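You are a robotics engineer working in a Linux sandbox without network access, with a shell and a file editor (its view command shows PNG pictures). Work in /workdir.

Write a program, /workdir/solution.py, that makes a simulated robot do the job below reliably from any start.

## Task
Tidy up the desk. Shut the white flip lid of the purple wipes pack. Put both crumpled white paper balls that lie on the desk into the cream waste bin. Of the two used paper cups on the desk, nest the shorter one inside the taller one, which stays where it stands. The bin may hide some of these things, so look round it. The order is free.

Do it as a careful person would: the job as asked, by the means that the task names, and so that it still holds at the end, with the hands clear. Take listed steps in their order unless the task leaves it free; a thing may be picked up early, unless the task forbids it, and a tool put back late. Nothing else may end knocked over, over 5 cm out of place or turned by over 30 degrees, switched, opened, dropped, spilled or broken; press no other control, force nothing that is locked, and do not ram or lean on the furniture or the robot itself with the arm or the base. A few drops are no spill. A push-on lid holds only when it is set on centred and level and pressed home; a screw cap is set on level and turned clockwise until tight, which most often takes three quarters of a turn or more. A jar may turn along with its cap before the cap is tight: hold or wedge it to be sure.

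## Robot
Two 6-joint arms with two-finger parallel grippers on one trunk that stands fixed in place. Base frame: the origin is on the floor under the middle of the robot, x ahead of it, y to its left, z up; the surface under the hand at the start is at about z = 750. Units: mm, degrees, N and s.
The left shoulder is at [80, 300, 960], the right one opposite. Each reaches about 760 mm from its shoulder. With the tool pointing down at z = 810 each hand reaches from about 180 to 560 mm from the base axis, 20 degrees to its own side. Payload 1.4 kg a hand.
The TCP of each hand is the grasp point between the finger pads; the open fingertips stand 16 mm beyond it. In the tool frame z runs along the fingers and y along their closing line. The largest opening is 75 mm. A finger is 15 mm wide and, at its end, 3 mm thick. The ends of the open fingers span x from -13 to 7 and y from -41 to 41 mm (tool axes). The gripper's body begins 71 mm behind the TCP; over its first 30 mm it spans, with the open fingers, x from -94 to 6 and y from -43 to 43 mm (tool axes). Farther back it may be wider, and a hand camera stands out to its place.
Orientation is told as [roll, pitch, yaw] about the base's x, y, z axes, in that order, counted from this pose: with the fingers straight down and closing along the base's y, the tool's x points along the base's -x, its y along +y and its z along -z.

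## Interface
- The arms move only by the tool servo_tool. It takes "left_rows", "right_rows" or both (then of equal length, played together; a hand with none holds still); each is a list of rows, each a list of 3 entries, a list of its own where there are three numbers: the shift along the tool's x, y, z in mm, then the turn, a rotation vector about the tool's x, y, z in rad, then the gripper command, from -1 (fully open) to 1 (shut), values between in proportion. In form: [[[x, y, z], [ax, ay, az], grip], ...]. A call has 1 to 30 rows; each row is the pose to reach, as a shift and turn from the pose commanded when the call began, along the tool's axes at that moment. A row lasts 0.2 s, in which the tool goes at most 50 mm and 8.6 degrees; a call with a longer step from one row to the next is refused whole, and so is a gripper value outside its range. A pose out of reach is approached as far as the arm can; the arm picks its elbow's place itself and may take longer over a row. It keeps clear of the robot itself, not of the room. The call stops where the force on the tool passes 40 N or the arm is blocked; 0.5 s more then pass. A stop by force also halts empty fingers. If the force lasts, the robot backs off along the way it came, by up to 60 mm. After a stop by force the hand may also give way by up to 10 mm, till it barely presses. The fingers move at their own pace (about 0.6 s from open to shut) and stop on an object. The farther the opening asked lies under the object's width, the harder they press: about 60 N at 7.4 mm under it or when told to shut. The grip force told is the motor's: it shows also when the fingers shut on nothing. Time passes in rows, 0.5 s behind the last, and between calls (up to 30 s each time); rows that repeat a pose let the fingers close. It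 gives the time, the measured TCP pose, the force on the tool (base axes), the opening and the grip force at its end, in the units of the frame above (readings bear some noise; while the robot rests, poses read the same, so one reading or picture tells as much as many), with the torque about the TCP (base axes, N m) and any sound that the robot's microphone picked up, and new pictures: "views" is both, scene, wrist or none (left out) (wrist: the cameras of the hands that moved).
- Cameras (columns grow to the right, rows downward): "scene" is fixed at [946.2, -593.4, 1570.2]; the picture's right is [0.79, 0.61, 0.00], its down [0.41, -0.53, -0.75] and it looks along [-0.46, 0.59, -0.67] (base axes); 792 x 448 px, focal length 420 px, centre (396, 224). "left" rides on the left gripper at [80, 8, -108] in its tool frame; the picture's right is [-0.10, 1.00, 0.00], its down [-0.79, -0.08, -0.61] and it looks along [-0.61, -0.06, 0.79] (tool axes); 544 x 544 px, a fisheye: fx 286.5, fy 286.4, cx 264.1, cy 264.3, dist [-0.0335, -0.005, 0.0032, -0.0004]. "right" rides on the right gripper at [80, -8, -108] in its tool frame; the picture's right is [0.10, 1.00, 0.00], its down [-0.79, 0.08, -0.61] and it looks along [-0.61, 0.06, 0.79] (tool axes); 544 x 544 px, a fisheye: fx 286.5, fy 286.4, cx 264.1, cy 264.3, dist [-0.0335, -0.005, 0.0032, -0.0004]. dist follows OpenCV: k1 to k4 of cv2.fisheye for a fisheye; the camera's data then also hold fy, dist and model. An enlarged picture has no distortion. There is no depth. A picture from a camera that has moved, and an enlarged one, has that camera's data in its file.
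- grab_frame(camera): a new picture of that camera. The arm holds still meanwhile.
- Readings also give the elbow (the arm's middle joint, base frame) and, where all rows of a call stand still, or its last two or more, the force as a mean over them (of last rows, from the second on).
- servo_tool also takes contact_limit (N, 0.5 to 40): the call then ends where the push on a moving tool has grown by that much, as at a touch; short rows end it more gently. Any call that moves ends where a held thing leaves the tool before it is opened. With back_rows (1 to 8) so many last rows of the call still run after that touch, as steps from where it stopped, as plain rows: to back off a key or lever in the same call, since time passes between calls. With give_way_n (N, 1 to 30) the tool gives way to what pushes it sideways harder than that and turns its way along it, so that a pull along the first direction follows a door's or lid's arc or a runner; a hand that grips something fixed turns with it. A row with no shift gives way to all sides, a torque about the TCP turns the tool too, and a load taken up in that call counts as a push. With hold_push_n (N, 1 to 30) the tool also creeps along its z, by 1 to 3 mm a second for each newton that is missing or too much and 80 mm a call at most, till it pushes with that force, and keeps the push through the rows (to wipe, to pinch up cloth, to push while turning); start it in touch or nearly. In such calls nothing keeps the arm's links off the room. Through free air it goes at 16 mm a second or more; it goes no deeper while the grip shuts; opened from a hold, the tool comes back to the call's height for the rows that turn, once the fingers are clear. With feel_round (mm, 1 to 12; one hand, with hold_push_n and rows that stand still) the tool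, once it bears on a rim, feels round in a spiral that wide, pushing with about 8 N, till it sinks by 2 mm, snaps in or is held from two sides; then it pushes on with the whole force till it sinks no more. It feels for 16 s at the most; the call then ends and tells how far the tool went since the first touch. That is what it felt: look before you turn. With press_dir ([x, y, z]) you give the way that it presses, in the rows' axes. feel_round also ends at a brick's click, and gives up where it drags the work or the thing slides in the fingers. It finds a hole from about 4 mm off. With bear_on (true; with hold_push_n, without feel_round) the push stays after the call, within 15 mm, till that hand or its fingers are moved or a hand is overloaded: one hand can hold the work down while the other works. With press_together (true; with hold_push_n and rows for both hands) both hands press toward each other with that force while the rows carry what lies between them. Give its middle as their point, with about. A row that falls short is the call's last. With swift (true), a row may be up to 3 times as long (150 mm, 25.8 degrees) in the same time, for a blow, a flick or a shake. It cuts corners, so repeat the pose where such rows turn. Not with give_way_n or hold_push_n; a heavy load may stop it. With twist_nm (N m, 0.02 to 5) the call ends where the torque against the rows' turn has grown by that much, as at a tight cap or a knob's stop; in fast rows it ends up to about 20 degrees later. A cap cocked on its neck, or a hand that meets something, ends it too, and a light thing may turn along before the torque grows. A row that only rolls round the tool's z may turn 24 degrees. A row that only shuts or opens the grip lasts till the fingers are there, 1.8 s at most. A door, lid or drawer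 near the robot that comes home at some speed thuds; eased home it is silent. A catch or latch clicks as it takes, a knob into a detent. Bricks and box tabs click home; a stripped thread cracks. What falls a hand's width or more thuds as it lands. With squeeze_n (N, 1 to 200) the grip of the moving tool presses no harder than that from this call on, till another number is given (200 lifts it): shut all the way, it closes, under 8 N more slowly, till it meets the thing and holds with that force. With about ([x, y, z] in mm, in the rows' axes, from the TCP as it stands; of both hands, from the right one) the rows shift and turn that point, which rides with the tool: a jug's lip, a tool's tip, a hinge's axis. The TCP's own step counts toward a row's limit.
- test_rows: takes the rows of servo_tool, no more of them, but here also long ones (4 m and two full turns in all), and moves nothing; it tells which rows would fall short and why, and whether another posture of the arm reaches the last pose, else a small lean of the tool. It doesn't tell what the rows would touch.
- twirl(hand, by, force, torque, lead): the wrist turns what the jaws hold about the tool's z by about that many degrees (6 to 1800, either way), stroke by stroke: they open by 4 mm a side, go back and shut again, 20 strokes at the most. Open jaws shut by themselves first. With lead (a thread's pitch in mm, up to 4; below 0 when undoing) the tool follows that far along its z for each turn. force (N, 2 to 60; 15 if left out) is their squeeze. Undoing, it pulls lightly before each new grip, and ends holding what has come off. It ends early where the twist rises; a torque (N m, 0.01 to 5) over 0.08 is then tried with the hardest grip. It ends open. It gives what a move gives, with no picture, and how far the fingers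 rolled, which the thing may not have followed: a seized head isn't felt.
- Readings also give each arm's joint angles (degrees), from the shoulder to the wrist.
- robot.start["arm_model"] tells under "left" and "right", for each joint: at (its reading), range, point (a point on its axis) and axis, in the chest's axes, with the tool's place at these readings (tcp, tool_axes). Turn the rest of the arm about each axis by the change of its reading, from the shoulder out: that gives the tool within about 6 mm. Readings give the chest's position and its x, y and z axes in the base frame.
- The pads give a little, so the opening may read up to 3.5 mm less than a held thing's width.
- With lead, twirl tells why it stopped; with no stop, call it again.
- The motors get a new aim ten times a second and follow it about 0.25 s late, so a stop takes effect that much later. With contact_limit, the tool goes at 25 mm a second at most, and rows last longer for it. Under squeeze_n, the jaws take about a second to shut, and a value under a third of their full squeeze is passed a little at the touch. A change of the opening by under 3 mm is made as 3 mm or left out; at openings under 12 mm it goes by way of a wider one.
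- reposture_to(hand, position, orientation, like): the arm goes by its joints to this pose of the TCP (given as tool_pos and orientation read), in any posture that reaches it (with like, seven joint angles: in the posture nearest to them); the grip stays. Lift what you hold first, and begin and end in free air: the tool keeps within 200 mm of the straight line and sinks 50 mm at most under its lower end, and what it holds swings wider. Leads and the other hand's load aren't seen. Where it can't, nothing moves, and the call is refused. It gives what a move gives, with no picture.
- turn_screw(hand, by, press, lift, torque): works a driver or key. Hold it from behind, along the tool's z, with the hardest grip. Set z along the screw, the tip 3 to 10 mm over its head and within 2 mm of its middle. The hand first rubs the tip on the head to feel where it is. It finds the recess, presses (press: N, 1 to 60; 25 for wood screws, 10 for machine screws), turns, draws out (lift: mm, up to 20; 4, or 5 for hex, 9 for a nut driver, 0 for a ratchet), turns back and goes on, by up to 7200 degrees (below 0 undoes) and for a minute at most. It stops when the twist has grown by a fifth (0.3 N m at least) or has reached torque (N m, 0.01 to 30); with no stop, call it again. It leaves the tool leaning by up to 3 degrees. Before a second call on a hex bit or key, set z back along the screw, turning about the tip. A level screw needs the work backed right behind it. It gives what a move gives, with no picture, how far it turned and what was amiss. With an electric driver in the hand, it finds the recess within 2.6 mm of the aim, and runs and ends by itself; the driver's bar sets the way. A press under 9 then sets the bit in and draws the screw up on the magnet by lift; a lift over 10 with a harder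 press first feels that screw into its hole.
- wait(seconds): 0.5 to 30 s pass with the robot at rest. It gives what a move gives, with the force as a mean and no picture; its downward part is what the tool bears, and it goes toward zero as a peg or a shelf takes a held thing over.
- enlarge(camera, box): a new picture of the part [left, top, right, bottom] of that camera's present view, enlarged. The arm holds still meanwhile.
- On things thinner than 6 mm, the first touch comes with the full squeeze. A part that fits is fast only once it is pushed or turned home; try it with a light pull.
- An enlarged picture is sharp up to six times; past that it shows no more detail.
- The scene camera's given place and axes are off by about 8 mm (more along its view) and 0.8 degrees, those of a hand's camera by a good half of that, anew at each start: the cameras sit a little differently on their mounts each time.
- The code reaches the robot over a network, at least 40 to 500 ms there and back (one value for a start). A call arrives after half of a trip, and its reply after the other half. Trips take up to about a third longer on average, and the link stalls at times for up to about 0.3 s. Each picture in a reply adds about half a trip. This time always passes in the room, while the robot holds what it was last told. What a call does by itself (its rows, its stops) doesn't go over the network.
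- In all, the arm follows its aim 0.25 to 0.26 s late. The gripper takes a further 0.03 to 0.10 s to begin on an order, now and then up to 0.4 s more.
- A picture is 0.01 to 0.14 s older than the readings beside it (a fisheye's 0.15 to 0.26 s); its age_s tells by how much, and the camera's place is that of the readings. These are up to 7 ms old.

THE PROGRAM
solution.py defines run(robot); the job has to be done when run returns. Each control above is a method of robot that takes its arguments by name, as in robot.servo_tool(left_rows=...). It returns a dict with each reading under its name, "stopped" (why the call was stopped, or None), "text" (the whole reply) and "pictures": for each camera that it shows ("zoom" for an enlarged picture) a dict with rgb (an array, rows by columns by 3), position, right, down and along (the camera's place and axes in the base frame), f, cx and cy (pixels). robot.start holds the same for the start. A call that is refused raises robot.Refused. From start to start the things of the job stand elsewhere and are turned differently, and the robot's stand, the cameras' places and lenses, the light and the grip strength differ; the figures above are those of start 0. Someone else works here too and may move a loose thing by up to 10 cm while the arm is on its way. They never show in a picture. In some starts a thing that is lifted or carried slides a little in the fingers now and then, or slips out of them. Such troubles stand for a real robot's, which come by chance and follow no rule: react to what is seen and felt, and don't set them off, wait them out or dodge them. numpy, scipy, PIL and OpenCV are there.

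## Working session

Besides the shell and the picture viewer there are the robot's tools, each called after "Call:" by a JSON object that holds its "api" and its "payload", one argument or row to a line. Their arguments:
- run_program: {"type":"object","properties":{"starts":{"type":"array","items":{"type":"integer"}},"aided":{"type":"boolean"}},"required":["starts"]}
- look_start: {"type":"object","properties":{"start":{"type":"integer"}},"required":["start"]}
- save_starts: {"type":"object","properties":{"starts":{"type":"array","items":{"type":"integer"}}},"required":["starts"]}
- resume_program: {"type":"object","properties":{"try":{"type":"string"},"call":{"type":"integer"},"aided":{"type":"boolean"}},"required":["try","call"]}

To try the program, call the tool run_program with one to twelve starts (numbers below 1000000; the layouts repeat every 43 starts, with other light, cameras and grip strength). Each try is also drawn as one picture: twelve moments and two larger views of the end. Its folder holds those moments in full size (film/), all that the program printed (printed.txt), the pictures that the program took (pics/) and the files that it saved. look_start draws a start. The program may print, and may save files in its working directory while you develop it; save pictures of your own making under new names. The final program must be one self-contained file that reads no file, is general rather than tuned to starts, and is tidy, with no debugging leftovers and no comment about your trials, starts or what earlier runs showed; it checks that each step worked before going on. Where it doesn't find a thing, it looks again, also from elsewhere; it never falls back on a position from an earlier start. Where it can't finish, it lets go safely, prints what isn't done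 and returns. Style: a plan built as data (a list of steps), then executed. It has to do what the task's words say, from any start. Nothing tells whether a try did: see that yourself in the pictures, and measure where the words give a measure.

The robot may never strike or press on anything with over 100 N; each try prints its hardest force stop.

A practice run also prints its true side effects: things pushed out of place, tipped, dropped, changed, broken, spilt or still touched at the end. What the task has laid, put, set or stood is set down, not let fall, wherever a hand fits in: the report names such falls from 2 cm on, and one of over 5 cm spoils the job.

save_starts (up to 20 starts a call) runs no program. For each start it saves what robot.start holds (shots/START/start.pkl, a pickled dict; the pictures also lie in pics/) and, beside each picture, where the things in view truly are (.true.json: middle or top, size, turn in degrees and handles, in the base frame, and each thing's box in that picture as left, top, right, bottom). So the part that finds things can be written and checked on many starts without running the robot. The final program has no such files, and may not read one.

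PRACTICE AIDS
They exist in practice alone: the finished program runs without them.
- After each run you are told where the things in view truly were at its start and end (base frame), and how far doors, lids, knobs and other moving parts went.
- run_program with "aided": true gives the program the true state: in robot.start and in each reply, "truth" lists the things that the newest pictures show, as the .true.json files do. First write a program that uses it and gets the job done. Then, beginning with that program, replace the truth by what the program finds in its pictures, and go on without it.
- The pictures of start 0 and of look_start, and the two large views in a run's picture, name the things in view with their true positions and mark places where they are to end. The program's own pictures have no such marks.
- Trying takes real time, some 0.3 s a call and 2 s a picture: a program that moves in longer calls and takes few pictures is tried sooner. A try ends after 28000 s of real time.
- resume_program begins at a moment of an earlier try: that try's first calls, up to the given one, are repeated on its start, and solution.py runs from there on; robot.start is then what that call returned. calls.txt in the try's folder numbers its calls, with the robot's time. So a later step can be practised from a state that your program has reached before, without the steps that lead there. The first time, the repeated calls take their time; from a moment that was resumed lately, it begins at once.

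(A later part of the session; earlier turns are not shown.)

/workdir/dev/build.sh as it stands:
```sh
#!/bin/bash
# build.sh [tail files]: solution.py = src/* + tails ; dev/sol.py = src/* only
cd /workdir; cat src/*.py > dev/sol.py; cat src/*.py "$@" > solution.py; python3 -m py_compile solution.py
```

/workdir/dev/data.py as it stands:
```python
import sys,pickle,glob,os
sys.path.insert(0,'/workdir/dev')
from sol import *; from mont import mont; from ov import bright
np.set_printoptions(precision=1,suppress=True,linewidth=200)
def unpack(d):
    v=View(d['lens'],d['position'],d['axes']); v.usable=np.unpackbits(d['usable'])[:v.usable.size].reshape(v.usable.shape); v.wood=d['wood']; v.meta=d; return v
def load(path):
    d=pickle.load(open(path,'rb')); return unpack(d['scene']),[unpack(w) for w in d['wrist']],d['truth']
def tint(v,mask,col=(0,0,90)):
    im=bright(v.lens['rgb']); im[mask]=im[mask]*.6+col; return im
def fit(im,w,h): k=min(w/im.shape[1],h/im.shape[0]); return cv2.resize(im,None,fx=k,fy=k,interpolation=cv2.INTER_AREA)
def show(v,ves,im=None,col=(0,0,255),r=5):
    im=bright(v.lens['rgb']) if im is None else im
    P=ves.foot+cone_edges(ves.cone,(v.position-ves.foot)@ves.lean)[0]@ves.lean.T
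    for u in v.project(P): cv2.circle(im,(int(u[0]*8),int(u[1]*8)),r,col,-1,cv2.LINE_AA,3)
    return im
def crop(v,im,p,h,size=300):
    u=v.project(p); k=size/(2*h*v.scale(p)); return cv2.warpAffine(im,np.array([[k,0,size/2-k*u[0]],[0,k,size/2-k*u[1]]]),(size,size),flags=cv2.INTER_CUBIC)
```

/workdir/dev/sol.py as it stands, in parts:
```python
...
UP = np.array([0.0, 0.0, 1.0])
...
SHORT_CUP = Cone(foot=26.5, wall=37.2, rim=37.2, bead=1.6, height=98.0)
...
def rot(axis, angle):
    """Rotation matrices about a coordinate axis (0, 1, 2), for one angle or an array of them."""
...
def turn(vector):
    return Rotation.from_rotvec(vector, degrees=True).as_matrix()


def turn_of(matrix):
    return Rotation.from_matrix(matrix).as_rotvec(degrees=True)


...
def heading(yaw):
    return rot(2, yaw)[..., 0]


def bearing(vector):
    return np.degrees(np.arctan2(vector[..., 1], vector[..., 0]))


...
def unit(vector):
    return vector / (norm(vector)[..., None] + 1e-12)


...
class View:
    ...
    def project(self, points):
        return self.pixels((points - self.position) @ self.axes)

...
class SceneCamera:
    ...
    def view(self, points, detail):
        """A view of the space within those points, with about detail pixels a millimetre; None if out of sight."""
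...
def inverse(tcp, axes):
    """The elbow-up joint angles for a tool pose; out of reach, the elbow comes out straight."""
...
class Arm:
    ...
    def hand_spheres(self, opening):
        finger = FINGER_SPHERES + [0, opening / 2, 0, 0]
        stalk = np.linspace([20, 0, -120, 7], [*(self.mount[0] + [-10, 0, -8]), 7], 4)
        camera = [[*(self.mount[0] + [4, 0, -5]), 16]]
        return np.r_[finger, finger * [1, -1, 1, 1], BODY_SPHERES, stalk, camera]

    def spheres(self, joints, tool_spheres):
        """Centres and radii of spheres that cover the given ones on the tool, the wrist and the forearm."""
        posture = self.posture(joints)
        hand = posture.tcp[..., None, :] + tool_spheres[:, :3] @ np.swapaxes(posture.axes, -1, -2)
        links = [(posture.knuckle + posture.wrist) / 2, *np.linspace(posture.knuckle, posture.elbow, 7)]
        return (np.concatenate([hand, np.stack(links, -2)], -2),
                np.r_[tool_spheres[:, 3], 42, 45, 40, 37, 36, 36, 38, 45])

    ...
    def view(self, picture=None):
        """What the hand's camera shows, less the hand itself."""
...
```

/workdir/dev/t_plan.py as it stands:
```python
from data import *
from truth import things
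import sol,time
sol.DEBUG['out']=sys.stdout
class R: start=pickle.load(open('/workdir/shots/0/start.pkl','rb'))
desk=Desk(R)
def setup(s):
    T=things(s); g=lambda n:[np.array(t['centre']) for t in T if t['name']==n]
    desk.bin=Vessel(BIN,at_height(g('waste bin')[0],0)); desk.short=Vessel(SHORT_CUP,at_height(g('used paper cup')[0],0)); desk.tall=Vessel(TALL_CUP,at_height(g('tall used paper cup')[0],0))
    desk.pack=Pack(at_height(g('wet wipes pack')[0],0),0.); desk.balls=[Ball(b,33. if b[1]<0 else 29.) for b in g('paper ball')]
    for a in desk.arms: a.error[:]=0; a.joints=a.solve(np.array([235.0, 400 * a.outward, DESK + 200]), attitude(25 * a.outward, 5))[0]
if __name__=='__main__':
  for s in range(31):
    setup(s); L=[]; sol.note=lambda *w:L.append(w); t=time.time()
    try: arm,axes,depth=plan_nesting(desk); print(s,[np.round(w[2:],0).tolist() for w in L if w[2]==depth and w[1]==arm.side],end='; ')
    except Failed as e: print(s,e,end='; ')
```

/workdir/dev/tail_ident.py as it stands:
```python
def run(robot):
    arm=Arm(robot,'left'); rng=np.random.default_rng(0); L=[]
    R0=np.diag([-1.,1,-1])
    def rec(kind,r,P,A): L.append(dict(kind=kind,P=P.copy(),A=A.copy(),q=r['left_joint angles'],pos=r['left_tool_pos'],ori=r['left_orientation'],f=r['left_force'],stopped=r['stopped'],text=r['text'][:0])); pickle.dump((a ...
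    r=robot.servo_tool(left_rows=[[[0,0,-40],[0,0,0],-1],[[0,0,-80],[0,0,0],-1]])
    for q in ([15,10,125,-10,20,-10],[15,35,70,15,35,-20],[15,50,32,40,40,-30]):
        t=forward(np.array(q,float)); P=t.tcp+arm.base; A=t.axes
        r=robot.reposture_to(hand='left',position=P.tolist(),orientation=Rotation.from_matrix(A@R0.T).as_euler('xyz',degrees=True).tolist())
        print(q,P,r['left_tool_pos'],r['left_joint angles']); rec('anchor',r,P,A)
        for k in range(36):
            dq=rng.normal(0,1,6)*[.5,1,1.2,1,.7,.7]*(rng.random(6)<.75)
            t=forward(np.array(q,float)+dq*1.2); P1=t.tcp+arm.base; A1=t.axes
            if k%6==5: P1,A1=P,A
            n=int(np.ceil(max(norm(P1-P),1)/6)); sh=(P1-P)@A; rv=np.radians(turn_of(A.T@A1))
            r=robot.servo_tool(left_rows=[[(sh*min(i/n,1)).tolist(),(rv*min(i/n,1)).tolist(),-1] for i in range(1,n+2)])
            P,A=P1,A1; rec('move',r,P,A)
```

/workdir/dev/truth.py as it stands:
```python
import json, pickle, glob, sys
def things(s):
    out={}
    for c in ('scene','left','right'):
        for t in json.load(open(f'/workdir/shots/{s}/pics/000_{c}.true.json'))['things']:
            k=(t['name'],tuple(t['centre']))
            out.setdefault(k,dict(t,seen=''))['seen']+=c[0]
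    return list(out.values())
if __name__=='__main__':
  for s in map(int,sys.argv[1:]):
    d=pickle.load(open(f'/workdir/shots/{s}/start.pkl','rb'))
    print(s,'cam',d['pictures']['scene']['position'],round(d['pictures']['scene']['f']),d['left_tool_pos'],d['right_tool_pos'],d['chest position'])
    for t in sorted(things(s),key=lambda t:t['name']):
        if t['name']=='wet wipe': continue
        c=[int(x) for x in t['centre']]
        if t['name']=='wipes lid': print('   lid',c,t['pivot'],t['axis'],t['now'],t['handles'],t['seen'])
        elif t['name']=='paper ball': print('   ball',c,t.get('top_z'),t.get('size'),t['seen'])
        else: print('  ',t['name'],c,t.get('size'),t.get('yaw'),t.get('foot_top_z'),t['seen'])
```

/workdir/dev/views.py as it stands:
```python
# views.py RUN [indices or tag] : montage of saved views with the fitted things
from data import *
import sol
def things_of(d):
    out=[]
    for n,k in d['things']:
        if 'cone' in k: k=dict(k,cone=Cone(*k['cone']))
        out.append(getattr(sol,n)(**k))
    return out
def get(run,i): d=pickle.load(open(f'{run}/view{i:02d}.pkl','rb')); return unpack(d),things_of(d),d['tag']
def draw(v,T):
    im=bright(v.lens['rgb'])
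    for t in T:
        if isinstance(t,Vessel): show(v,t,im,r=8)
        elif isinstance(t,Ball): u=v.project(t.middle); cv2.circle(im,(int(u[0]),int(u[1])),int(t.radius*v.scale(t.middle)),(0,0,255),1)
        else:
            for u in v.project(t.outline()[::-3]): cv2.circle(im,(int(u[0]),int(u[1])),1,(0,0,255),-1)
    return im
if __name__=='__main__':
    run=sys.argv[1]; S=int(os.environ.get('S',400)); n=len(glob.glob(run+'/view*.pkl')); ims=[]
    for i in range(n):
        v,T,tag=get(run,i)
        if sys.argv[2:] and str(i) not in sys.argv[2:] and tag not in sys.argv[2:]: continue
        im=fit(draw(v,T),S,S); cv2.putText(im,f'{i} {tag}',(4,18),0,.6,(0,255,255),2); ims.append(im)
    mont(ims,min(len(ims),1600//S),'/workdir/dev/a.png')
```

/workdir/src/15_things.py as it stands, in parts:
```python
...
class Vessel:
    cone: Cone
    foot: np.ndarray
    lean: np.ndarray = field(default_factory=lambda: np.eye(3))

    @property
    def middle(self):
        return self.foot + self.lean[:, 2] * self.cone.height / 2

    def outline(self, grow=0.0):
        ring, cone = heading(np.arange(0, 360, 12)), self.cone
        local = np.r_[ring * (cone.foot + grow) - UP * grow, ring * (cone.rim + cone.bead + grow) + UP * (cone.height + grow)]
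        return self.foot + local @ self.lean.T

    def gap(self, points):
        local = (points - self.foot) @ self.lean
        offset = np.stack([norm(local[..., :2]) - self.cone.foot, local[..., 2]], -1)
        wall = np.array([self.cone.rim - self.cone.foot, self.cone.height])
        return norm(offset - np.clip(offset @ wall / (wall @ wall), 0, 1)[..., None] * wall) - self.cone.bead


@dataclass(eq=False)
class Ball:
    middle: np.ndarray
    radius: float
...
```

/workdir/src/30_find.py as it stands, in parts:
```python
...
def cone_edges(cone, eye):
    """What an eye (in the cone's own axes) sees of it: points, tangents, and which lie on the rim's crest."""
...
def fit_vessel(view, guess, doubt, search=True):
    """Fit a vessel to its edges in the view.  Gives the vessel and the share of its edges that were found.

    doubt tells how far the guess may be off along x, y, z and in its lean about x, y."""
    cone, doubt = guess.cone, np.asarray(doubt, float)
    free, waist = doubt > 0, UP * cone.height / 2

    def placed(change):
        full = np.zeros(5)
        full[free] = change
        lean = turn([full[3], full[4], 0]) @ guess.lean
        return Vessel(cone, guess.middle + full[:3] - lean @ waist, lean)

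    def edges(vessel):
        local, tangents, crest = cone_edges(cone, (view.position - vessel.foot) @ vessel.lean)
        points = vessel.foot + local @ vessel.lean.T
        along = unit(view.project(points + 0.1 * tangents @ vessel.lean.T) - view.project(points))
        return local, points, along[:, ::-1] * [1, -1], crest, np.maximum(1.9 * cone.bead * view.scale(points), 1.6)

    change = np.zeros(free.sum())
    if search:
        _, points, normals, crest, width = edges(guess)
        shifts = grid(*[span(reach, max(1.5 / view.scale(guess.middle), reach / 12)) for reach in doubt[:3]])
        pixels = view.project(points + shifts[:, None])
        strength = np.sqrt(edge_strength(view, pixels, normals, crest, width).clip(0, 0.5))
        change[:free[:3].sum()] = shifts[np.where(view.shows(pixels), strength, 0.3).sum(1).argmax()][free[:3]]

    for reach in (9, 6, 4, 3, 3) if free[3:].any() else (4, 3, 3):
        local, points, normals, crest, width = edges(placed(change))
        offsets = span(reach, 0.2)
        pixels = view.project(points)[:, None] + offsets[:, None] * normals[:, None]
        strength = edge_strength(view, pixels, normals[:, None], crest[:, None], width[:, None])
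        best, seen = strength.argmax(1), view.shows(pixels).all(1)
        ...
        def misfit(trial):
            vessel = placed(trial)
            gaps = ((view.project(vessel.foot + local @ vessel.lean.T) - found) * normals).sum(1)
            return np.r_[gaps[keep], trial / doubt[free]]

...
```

View /workdir/runs/012_start0/film.png

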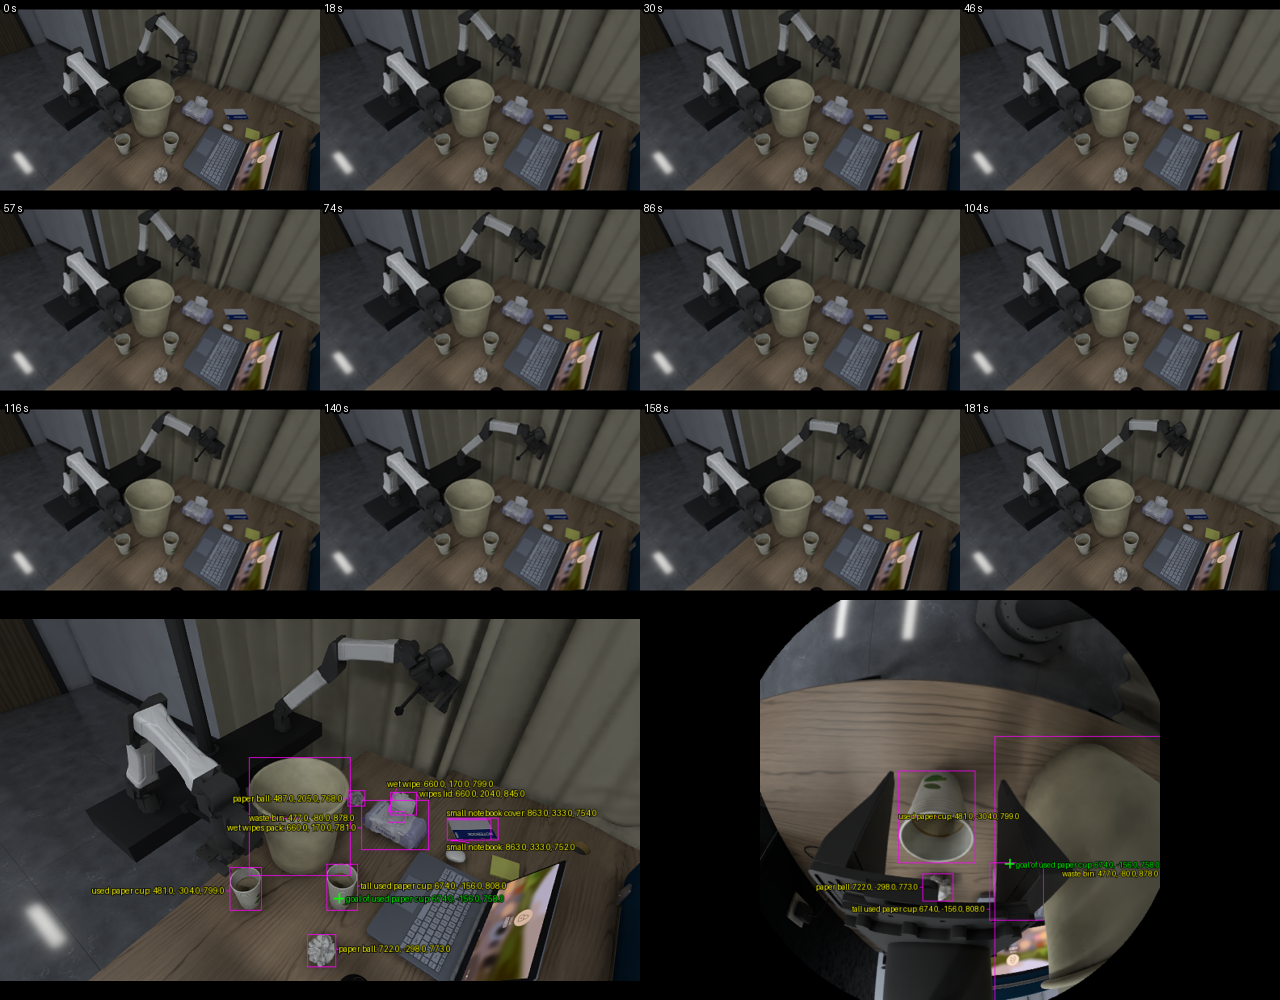

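```bash
cd /workdir/dev; cat > t9.py <<'E'
from t_plan import *
arm=desk.arms[0]; arm.error[:]=0
for run in ('012_start0','012_start43'):
    base,L=pickle.load(open('../runs/'+run+'/ident.pkl','rb'))
    for k in (40,45,50,75,80):
        q=(np.delete(L[k]['q'],2)-[0,0,0,0,90,0])*np.array([-1,1,1,1,1,-1]); c,r=arm.spheres(q,arm.hand_spheres(75)); i=(c[:,1]+r).argmax(); print(c[i],r[i])
E
python3 t9.py; cd ..; sed -i 's/(\[15,10,125,-10,20,-10\],\[15,35,70,15,35,-20\],\[15,50,32,40,40,-30\])/([0,10,125,-10,20,-10],[0,35,70,15,35,-20],[0,50,32,40,40,-30])/' dev/tail_ident.py; bash dev/build.sh dev/tail_ident.py
```

```text
[ 559.   555.9 1003.6] 3.0
[ 558.8  556.5 1004. ] 3.0
[ 558.8  556.7 1004. ] 3.0
[ 560.1  556.  1008.7] 3.0
[ 561.3  555.  1023.5] 3.0
[ 559.7  555.5 1003.9] 3.0
[ 559.2  555.8 1003. ] 3.0
[ 560.3  555.5 1004. ] 3.0
[ 575.   553.5 1021.1] 3.0
[ 597.   552.  1051.1] 3.0
```

Call:
{"api": "run_program", "payload": {
  "starts": [0,43],
  "aided": true
}}

```text
start 0: the program ran to its end; ended at 180 s after 112 calls; force stops 0; side effects: none; picture: runs/013_start0/film.png
truly, at the start (base frame, mm): wipes lid middle [660.0, 204.0, 845.0], turned to 100.0 degrees (shut 0.0, open 150.0); paper ball middle [722.0, -298.0, 773.0]; waste bin middle [477.0, -80.0, 878.0], turned 95.0 degrees; paper ball middle [487.0, 205.0, 768.0]; used paper cup middle [481.0, -304.0, 799.0], turned 2.0 degrees; tall used paper cup middle [674.0, -156.0, 808.0], turned 152.0 degrees; wet wipe middle [660.0, 170.0, 799.0], its own corners [[592.0, 132.0, 798.0], [593.0, 203.0, 802.0], [728.0, 203.0, 802.0], [727.0, 132.0, 798.0]], 36% lying open; wet wipes pack middle [660.0, 170.0, 781.0], turned -90.0 degrees
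truly, at the end (base frame, mm): wipes lid middle [660.0, 204.0, 845.0], turned to 100.0 degrees (shut 0.0, open 150.0); paper ball middle [722.0, -298.0, 773.0]; waste bin middle [477.0, -80.0, 878.0], turned 95.0 degrees; paper ball middle [487.0, 205.0, 768.0]; used paper cup middle [481.0, -304.0, 799.0], turned 2.0 degrees; tall used paper cup middle [674.0, -156.0, 808.0], turned 152.0 degrees; wet wipe middle [660.0, 170.0, 799.0], its own corners [[592.0, 132.0, 798.0], [593.0, 203.0, 802.0], [728.0, 203.0, 802.0], [727.0, 132.0, 798.0]], 36% lying open; wet wipes pack middle [660.0, 170.0, 781.0], turned -90.0 degrees; small notebook cover middle [863.0, 333.0, 754.0], turned to -0.0 degrees (shut 0.0, open 175.0); small notebook middle [863.0, 333.0, 752.0], turned 39.0 degrees; earbud case lid middle [864.0, 180.0, 771.0], turned to -0.0 degrees (shut 0.0, open 105.0); earbud case middle [865.0, 180.0, 757.0], turned -78.0 degrees
truly, parts that move: wipes lid turns from 0 (shut) to 150 (open) degrees: 100 at the start, 100 to 100 on the way, 100 at the end; small notebook cover turns from 0 (shut) to 175 (open) degrees: -0 at the start, -0 to -0 on the way, -0 at the end; earbud case lid turns from 0 (shut) to 105 (open) degrees: -0 at the start, -0 to -0 on the way, -0 at the end; ctrl key slides from 0 (shut) to 1 (open) mm: -0 at the start, -0 to -0 on the way, -0 at the end; fn key slides from 0 (shut) to 1 (open) mm: -0 at the start, -0 to -0 on the way, -0 at the end; shift key slides from 0 (shut) to 1 (open) mm: -0 at the start, -0 to -0 on the way, -0 at the end
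[0, 10, 125, -10, 20, -10] [507.1 349.7 920.1] [509.3, 350.4, 918.7] [-0.2, 10.7, 0.0, 124.2, -9.4, 109.8, 10.0]
[0, 35, 70, 15, 35, -20] [ 652.2  383.1 1025.5] [650.3, 384.7, 1027.9] [-0.2, 34.3, 0.0, 70.8, 14.6, 124.9, 19.7]
[0, 50, 32, 40, 40, -30] [ 678.9  390.  1076.6] [678.9, 388.1, 1085.0] [0.1, 49.0, 0.0, 32.4, 39.4, 129.4, 29.7]

start 43: the program ran to its end; ended at 189 s after 112 calls; force stops 0; side effects: none; picture: runs/013_start43/film.png
truly, at the start (base frame, mm): wipes lid middle [660.0, 204.0, 845.0], turned to 100.0 degrees (shut 0.0, open 150.0); paper ball middle [722.0, -298.0, 773.0]; waste bin middle [477.0, -80.0, 878.0], turned 95.0 degrees; paper ball middle [487.0, 205.0, 768.0]; used paper cup middle [481.0, -304.0, 799.0], turned 2.0 degrees; tall used paper cup middle [674.0, -156.0, 808.0], turned 152.0 degrees; wet wipe middle [660.0, 170.0, 799.0], its own corners [[592.0, 132.0, 798.0], [593.0, 203.0, 802.0], [728.0, 203.0, 802.0], [727.0, 132.0, 798.0]], 36% lying open; wet wipes pack middle [660.0, 170.0, 781.0], turned -90.0 degrees
truly, at the end (base frame, mm): wipes lid middle [660.0, 204.0, 845.0], turned to 100.0 degrees (shut 0.0, open 150.0); paper ball middle [722.0, -298.0, 773.0]; waste bin middle [477.0, -80.0, 878.0], turned 95.0 degrees; paper ball middle [487.0, 205.0, 768.0]; used paper cup middle [481.0, -304.0, 799.0], turned 2.0 degrees; tall used paper cup middle [674.0, -156.0, 808.0], turned 152.0 degrees; wet wipe middle [660.0, 170.0, 799.0], its own corners [[592.0, 132.0, 798.0], [593.0, 203.0, 802.0], [728.0, 203.0, 802.0], [727.0, 132.0, 798.0]], 36% lying open; wet wipes pack middle [660.0, 170.0, 781.0], turned -90.0 degrees; small notebook cover middle [863.0, 333.0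, 754.0], turned to -0.0 degrees (shut 0.0, open 175.0); small notebook middle [863.0, 333.0, 752.0], turned 39.0 degrees; earbud case lid middle [864.0, 180.0, 771.0], turned to -0.0 degrees (shut 0.0, open 105.0); earbud case middle [865.0, 180.0, 757.0], turned -78.0 degrees
truly, parts that move: wipes lid turns from 0 (shut) to 150 (open) degrees: 100 at the start, 100 to 100 on the way, 100 at the end; small notebook cover turns from 0 (shut) to 175 (open) degrees: -0 at the start, -0 to -0 on the way, -0 at the end; earbud case lid turns from 0 (shut) to 105 (open) degrees: -0 at the start, -0 to -0 on the way, -0 at the end; ctrl key slides from 0 (shut) to 1 (open) mm: -0 at the start, -0 to -0 on the way, -0 at the end; fn key slides from 0 (shut) to 1 (open) mm: -0 at the start, -0 to -0 on the way, -0 at the end
[0, 10, 125, -10, 20, -10] [507.2 349.7 920.1] [509.6, 347.1, 917.8] [0.3, 10.7, 0.0, 124.3, -9.5, 109.8, 9.8]
[0, 35, 70, 15, 35, -20] [ 652.3  383.1 1025.5] [650.9, 384.4, 1027.5] [-0.2, 34.5, 0.0, 70.4, 15.0, 124.6, 19.8]
[0, 50, 32, 40, 40, -30] [ 679.   390.  1076.6] [678.3, 388.8, 1088.6] [0.1, 48.8, 0.0, 32.3, 39.4, 129.7, 29.5]
```

```bash
cd /workdir/dev; cat > t8.py <<'E'
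from data import *
import matplotlib
E
python3 t8.py 2>&1 | tail -1; cat > t8.py <<'E'
from data import *
np.set_printoptions(precision=2,suppress=True,linewidth=220)
signs=np.array([-1,1,1,1,1,-1])
for run in ('013_start0','013_start43'):
  base,L=pickle.load(open('../runs/'+run+'/ident.pkl','rb'))
  Q=np.array([(np.delete(d['q'],2)-[0,0,0,0,90,0])*signs for d in L]); C=np.array([inverse(d['P']-base,d['A']) for d in L])
  for b in range(3):
    s=slice(37*b,37*b+37); q,c=Q[s],C[s]; dq=np.diff(q,axis=0); lag=(q-c)[1:]
    print(run,b,' '.join('J%d up %.2f(%.2f) dn %.2f(%.2f)|'%(j+1,lag[dq[:,j]>.25,j].mean(),lag[dq[:,j]>.25,j].std(),lag[dq[:,j]<-.25,j].mean(),lag[dq[:,j]<-.25,j].std()) for j in range(6)))
  if run=='013_start0':
    for k in range(74,100): print(k,C[k][1:4],'dc',(C[k]-C[k-1])[1:4],'dq',(Q[k]-Q[k-1])[1:4],'lag',(Q[k]-C[k])[1:4],np.array(L[k]['pos'])-L[k]['P'])
E
python3 t8.py
```

```text
ModuleNotFoundError: No module named 'matplotlib'
013_start0 0 J1 up -0.18(0.12) dn 0.22(0.08)| J2 up -0.71(0.16) dn 0.48(0.08)| J3 up -0.21(0.16) dn 0.51(0.28)| J4 up -0.25(0.26) dn 0.29(0.18)| J5 up -0.32(0.13) dn 0.14(0.14)| J6 up -0.25(0.10) dn 0.20(0.13)|
013_start0 1 J1 up -0.19(0.10) dn 0.27(0.07)| J2 up -0.77(0.14) dn 0.85(0.05)| J3 up -0.09(0.36) dn 0.47(0.22)| J4 up -0.29(0.33) dn 0.22(0.33)| J5 up -0.35(0.15) dn 0.21(0.17)| J6 up -0.14(0.15) dn 0.22(0.10)|
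013_start0 2 J1 up -0.20(0.04) dn 0.20(0.02)| J2 up -0.35(0.69) dn 0.16(0.58)| J3 up 0.69(0.60) dn 0.10(0.81)| J4 up -0.36(0.46) dn -0.22(0.62)| J5 up -0.36(0.21) dn 0.35(0.09)| J6 up -0.15(0.16) dn 0.18(0.11)|
74 [50. 32. 40.] dc [ 15.   -37.89  24.44] dq [ 14.2 -38.1  24.9] lag [-1.   0.4 -0.6] [ 0.01 -1.94  8.43]
75 [50.05 32.77 40.  ] dc [ 0.05  0.77 -0.  ] dq [0.6 0.7 0.4] lag [-0.45  0.33 -0.2 ] [-0.84  0.09  3.27]
76 [49.44 31.5  40.  ] dc [-0.61 -1.27 -0.  ] dq [ 0.  -0.9  0.1] lag [ 0.16  0.7  -0.1 ] [ 0.48 -1.55 -5.97]
77 [50.65 32.   40.26] dc [1.21 0.5  0.26] dq [ 0.3  0.2 -0.1] lag [-0.75  0.4  -0.46] [-0.5   0.52  5.9 ]
78 [48.85 29.29 39.18] dc [-1.8  -2.71 -1.08] dq [-0.1 -2.9 -0.3] lag [0.95 0.21 0.32] [  1.48   2.04 -12.02]
79 [48.71 31.74 40.8 ] dc [-0.14  2.46  1.62] dq [-1.6  3.2  0.4] lag [-0.51  0.96 -0.9 ] [ 0.61 -1.39  1.11]
80 [48.71 31.74 40.8 ] dc [0. 0. 0.] dq [0.1 0.  0. ] lag [-0.41  0.96 -0.9 ] [ 0.61 -1.29  1.01]
81 [48.76 32.   39.8 ] dc [ 0.05  0.26 -1.  ] dq [-0.1  0.2 -0.5] lag [-0.56  0.9  -0.4 ] [-1.71  3.45  0.55]
82 [50.   30.51 40.36] dc [ 1.24 -1.49  0.56] dq [ 0.8 -0.8  0.2] lag [-1.    1.59 -0.76] [-1.01 -0.71  1.27]
83 [50.   32.   39.07] dc [ 0.    1.49 -1.29] dq [ 0.   0.8 -0.7] lag [-1.    0.9  -0.17] [-2.09  0.99  5.25]
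84 [48.17 32.47 40.  ] dc [-1.83  0.47  0.93] dq [-1.1  0.4  0.5] lag [-0.27  0.83 -0.6 ] [-0.6   3.65 -0.53]
85 [50.   32.12 41.08] dc [ 1.83 -0.35  1.08] dq [ 0.9 -0.2  0.9] lag [-1.2   0.98 -0.78] [-0.53  0.49  7.7 ]
86 [50.   32.12 41.08] dc [0. 0. 0.] dq [0. 0. 0.] lag [-1.2   0.98 -0.78] [-0.43  0.39  7.6 ]
87 [51.42 32.44 40.23] dc [ 1.42  0.32 -0.85] dq [ 1.7 -0.3 -0.2] lag [-0.92  0.36 -0.13] [-2.06  1.44  7.67]
88 [49.96 31.06 38.74] dc [-1.46 -1.38 -1.5 ] dq [ 0.4 -2.3 -0.6] lag [ 0.94 -0.56  0.76] [ 0.46  0.21 -7.46]
89 [50.   34.32 40.  ] dc [0.04 3.26 1.26] dq [-1.   3.3  0.8] lag [-0.1  -0.52  0.3 ] [-0.32  0.72  3.95]
90 [50.   32.   38.51] dc [ 0.   -2.32 -1.49] dq [ 0.4 -1.3 -1.9] lag [ 0.3   0.5  -0.11] [ 0.87 -0.81 -6.65]
91 [52.29 32.51 40.  ] dc [2.29 0.51 1.49] dq [1.  0.9 0.8] lag [-0.99  0.89 -0.8 ] [ 0.01 -1.01  6.14]
92 [52.29 32.51 40.  ] dc [0. 0. 0.] dq [0. 0. 0.] lag [-0.99  0.89 -0.8 ] [ 0.01 -1.01  6.14]
93 [49.9  32.13 37.15] dc [-2.39 -0.38 -2.85] dq [-0.6 -1.8 -1.3] lag [ 0.8  -0.53  0.75] [ 0.03  0.68 -7.36]
94 [48.74 32.54 40.46] dc [-1.15  0.4   3.31] dq [-1.7  1.   2.6] lag [0.26 0.06 0.04] [ 1.17 -0.7  -2.61]
95 [49.08 32.   40.72] dc [ 0.34 -0.54  0.27] dq [-0.3  1.  -0.8] lag [-0.38  1.6  -1.02] [ 0.64 -1.34 -4.46]
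96 [51.19 32.   40.  ] dc [ 2.11  0.   -0.72] dq [ 1.4 -0.3 -0.4] lag [-1.09  1.3  -0.7 ] [-1.73  1.95  4.72]
97 [50.   33.73 40.17] dc [-1.19  1.73  0.17] dq [-0.4  1.7  0.1] lag [-0.3   1.27 -0.77] [ 0.56  1.08 -3.89]
98 [50.   33.73 40.17] dc [0. 0. 0.] dq [0.  0.1 0. ] lag [-0.3   1.37 -0.77] [ 0.66  0.88 -4.09]
99 [50.   32.   38.34] dc [-0.   -1.73 -1.83] dq [ 0.6 -3.1 -0.9] lag [ 0.3  -0.    0.16] [ 0.19  2.75 -3.54]
013_start43 0 J1 up -0.14(0.12) dn 0.17(0.14)| J2 up -0.57(0.17) dn 0.54(0.15)| J3 up -0.18(0.18) dn 0.44(0.21)| J4 up -0.23(0.24) dn 0.27(0.29)| J5 up -0.31(0.16) dn 0.16(0.17)| J6 up -0.24(0.06) dn 0.21(0.12)|
013_start43 1 J1 up -0.22(0.09) dn 0.23(0.03)| J2 up -0.80(0.20) dn 0.86(0.09)| J3 up -0.17(0.35) dn 0.59(0.30)| J4 up -0.48(0.38) dn 0.03(0.33)| J5 up -0.20(0.11) dn 0.10(0.14)| J6 up -0.14(0.18) dn 0.20(0.16)|
013_start43 2 J1 up -0.26(0.05) dn 0.23(0.03)| J2 up -0.20(0.61) dn 0.40(0.58)| J3 up 0.27(1.03) dn -0.15(0.97)| J4 up 0.11(0.66) dn 0.08(0.83)| J5 up -0.28(0.08) dn 0.28(0.20)| J6 up -0.21(0.15) dn 0.21(0.16)|
```

```bash
cd /workdir; python3 - <<'E'
p='src/15_things.py'; s=open(p).read()
s=s.replace('''    lean: np.ndarray = field(default_factory=lambda: np.eye(3))

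    @property
    def middle(self):
        return self.foot + self.lean[:, 2] * self.cone.height / 2

    def outline(self, grow=0.0):
        ring, cone = heading(np.arange(0, 360, 12)), self.cone
        local = np.r_[ring * (cone.foot + grow) - UP * grow, ring * (cone.rim + cone.bead + grow) + UP * (cone.height + grow)]
        return self.foot + local @ self.lean.T

    def gap(self, points):
        local = (points - self.foot) @ self.lean
''','''    lean: np.ndarray = field(default_factory=lambda: np.eye(3))
    oval: tuple = (1.0, 1.0, 1.0)

    def place(self, local):
        return self.foot + np.multiply(local, self.oval) @ self.lean.T

    def local(self, points):
        return (points - self.foot) @ self.lean / self.oval

    @property
    def middle(self):
        return self.place(UP * self.cone.height / 2)

    def outline(self, grow=0.0):
        ring, cone = heading(np.arange(0, 360, 12)), self.cone
        foot, rim = ring * (cone.foot + grow), ring * (cone.rim + cone.bead + grow)
        return self.place(np.r_[foot - UP * grow, rim + UP * (cone.height + grow)])

    def gap(self, points):
        local = self.local(points)
''')
open(p,'w').write(s)
p='src/30_find.py'; s=open(p).read()
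s=s.replace('''    doubt tells how far the guess may be off along x, y, z and in its lean about x, y."""''','''    doubt tells how far the guess may be off along its own x, y, z and in its lean about x, y."""''')
s=s.replace('''        lean = turn([full[3], full[4], 0]) @ guess.lean
        return Vessel(cone, guess.middle + full[:3] - lean @ waist, lean)
''','''        lean = guess.lean @ turn([full[3], full[4], 0])
        return Vessel(cone, guess.middle + guess.lean @ full[:3] - lean @ waist, lean, guess.oval)
''')
s=s.replace('''cone_edges(cone, (view.position - vessel.foot) @ vessel.lean)
        points = vessel.foot + local @ vessel.lean.T
        along = unit(view.project(points + 0.1 * tangents @ vessel.lean.T) - view.project(points))''','''cone_edges(cone, vessel.local(view.position))
        points = vessel.place(local)
        along = unit(view.project(vessel.place(local + 0.1 * tangents)) - view.project(points))''')
s=s.replace("pixels = view.project(points + shifts[:, None])\n        strength = np.sqrt","pixels = view.project(points + (shifts @ guess.lean.T)[:, None])\n        strength = np.sqrt")
s=s.replace('''            vessel = placed(trial)
            gaps = ((view.project(vessel.foot + local @ vessel.lean.T) - found) * normals).sum(1)''','''            gaps = ((view.project(placed(trial).place(local)) - found) * normals).sum(1)''')
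open(p,'w').write(s)
p='dev/data.py'; s=open(p).read()
s=s.replace("P=ves.foot+cone_edges(ves.cone,(v.position-ves.foot)@ves.lean)[0]@ves.lean.T","P=ves.place(cone_edges(ves.cone,ves.local(v.position))[0])")
open(p,'w').write(s)
E
bash dev/build.sh; cd dev; cat > t7.py <<'E'
from views import *
v0,T0,_=get('../runs/011_start0',11); c0=T0[0]
for i in (13,14):
    v,T,tag=get('../runs/011_start0',i)
    A=v.axes@v0.axes.T
    y=bearing(v0.axes[:,0])-90
    g=Vessel(SHORT_CUP,v.position+A@(c0.foot-v0.position),A@rot(2,30))
    print(i,y)
    for sx,sy in ((1,1),(1,.9),(1.05,.9),(1.1,.9),(1,.92),(1.04,.92),(1.08,.92),(1,.88),(1.06,.88),(1.12,.88)):
        g.oval=(sx,sy,1); c,sh=fit_vessel(v,g,[5,3,6,3,5]); print(sx,sy,round(sh,2),(c.middle-g.middle)@g.lean,turn_of(g.lean.T@c.lean))
E
python3 t7.py
```

```text
13 33.19278104556405
1 1 0.67 [-2.1 -4.2 -2.3] [ 2.3 -1.6 -0. ]
1 0.9 0.79 [-1.  -0.6 -1.9] [ 1.8 -2.2  0. ]
1.05 0.9 0.81 [ 0.9 -0.  -2.1] [ 1.1 -0.8 -0. ]
1.1 0.9 0.98 [ 2.5  0.2 -2.3] [ 0.9 -0.4  0. ]
1 0.92 0.7 [-0.9  1.8 -1.9] [-3.1 -1.9 -0. ]
1.04 0.92 0.71 [-0.   1.8 -1.8] [-2.5 -3.1 -0. ]
1.08 0.92 0.74 [ 1.7 -0.6 -2.2] [ 1.3 -1.2  0. ]
1 0.88 0.98 [-0.5  0.4 -2.1] [ 0.6 -0.4  0. ]
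1.06 0.88 0.98 [ 1.3  0.4 -2.3] [0.7 0.5 0. ]
1.12 0.88 0.95 [ 2.9  0.4 -2.7] [0.7 1.  0. ]
14 33.19278104556405
1 1 0.62 [ 0.   1.4 -2.3] [-8.2  0.6 -0. ]
1 0.9 0.79 [-1.3  1.6 -1.8] [-1.6 -3.  -0. ]
1.05 0.9 0.88 [ 0.6  1.2 -2. ] [-1.  -1.5  0. ]
1.1 0.9 0.93 [ 2.3  0.9 -2.2] [-0.2 -0.8  0. ]
1 0.92 0.76 [-0.7  2.  -2.3] [0.8 1.3 0. ]
1.04 0.92 0.74 [ 0.4  1.9 -2.4] [ 0.7  1.4 -0. ]
1.08 0.92 0.71 [ 1.   2.  -1.6] [-1.1 -3.6 -0. ]
1 0.88 0.95 [-0.9  0.8 -2. ] [-0.1 -1.1  0. ]
1.06 0.88 0.98 [ 1.1  0.6 -2.3] [ 0.4  0.4 -0. ]
1.12 0.88 0.98 [ 2.8  0.6 -2.7] [ 0.4  1.3 -0. ]
```

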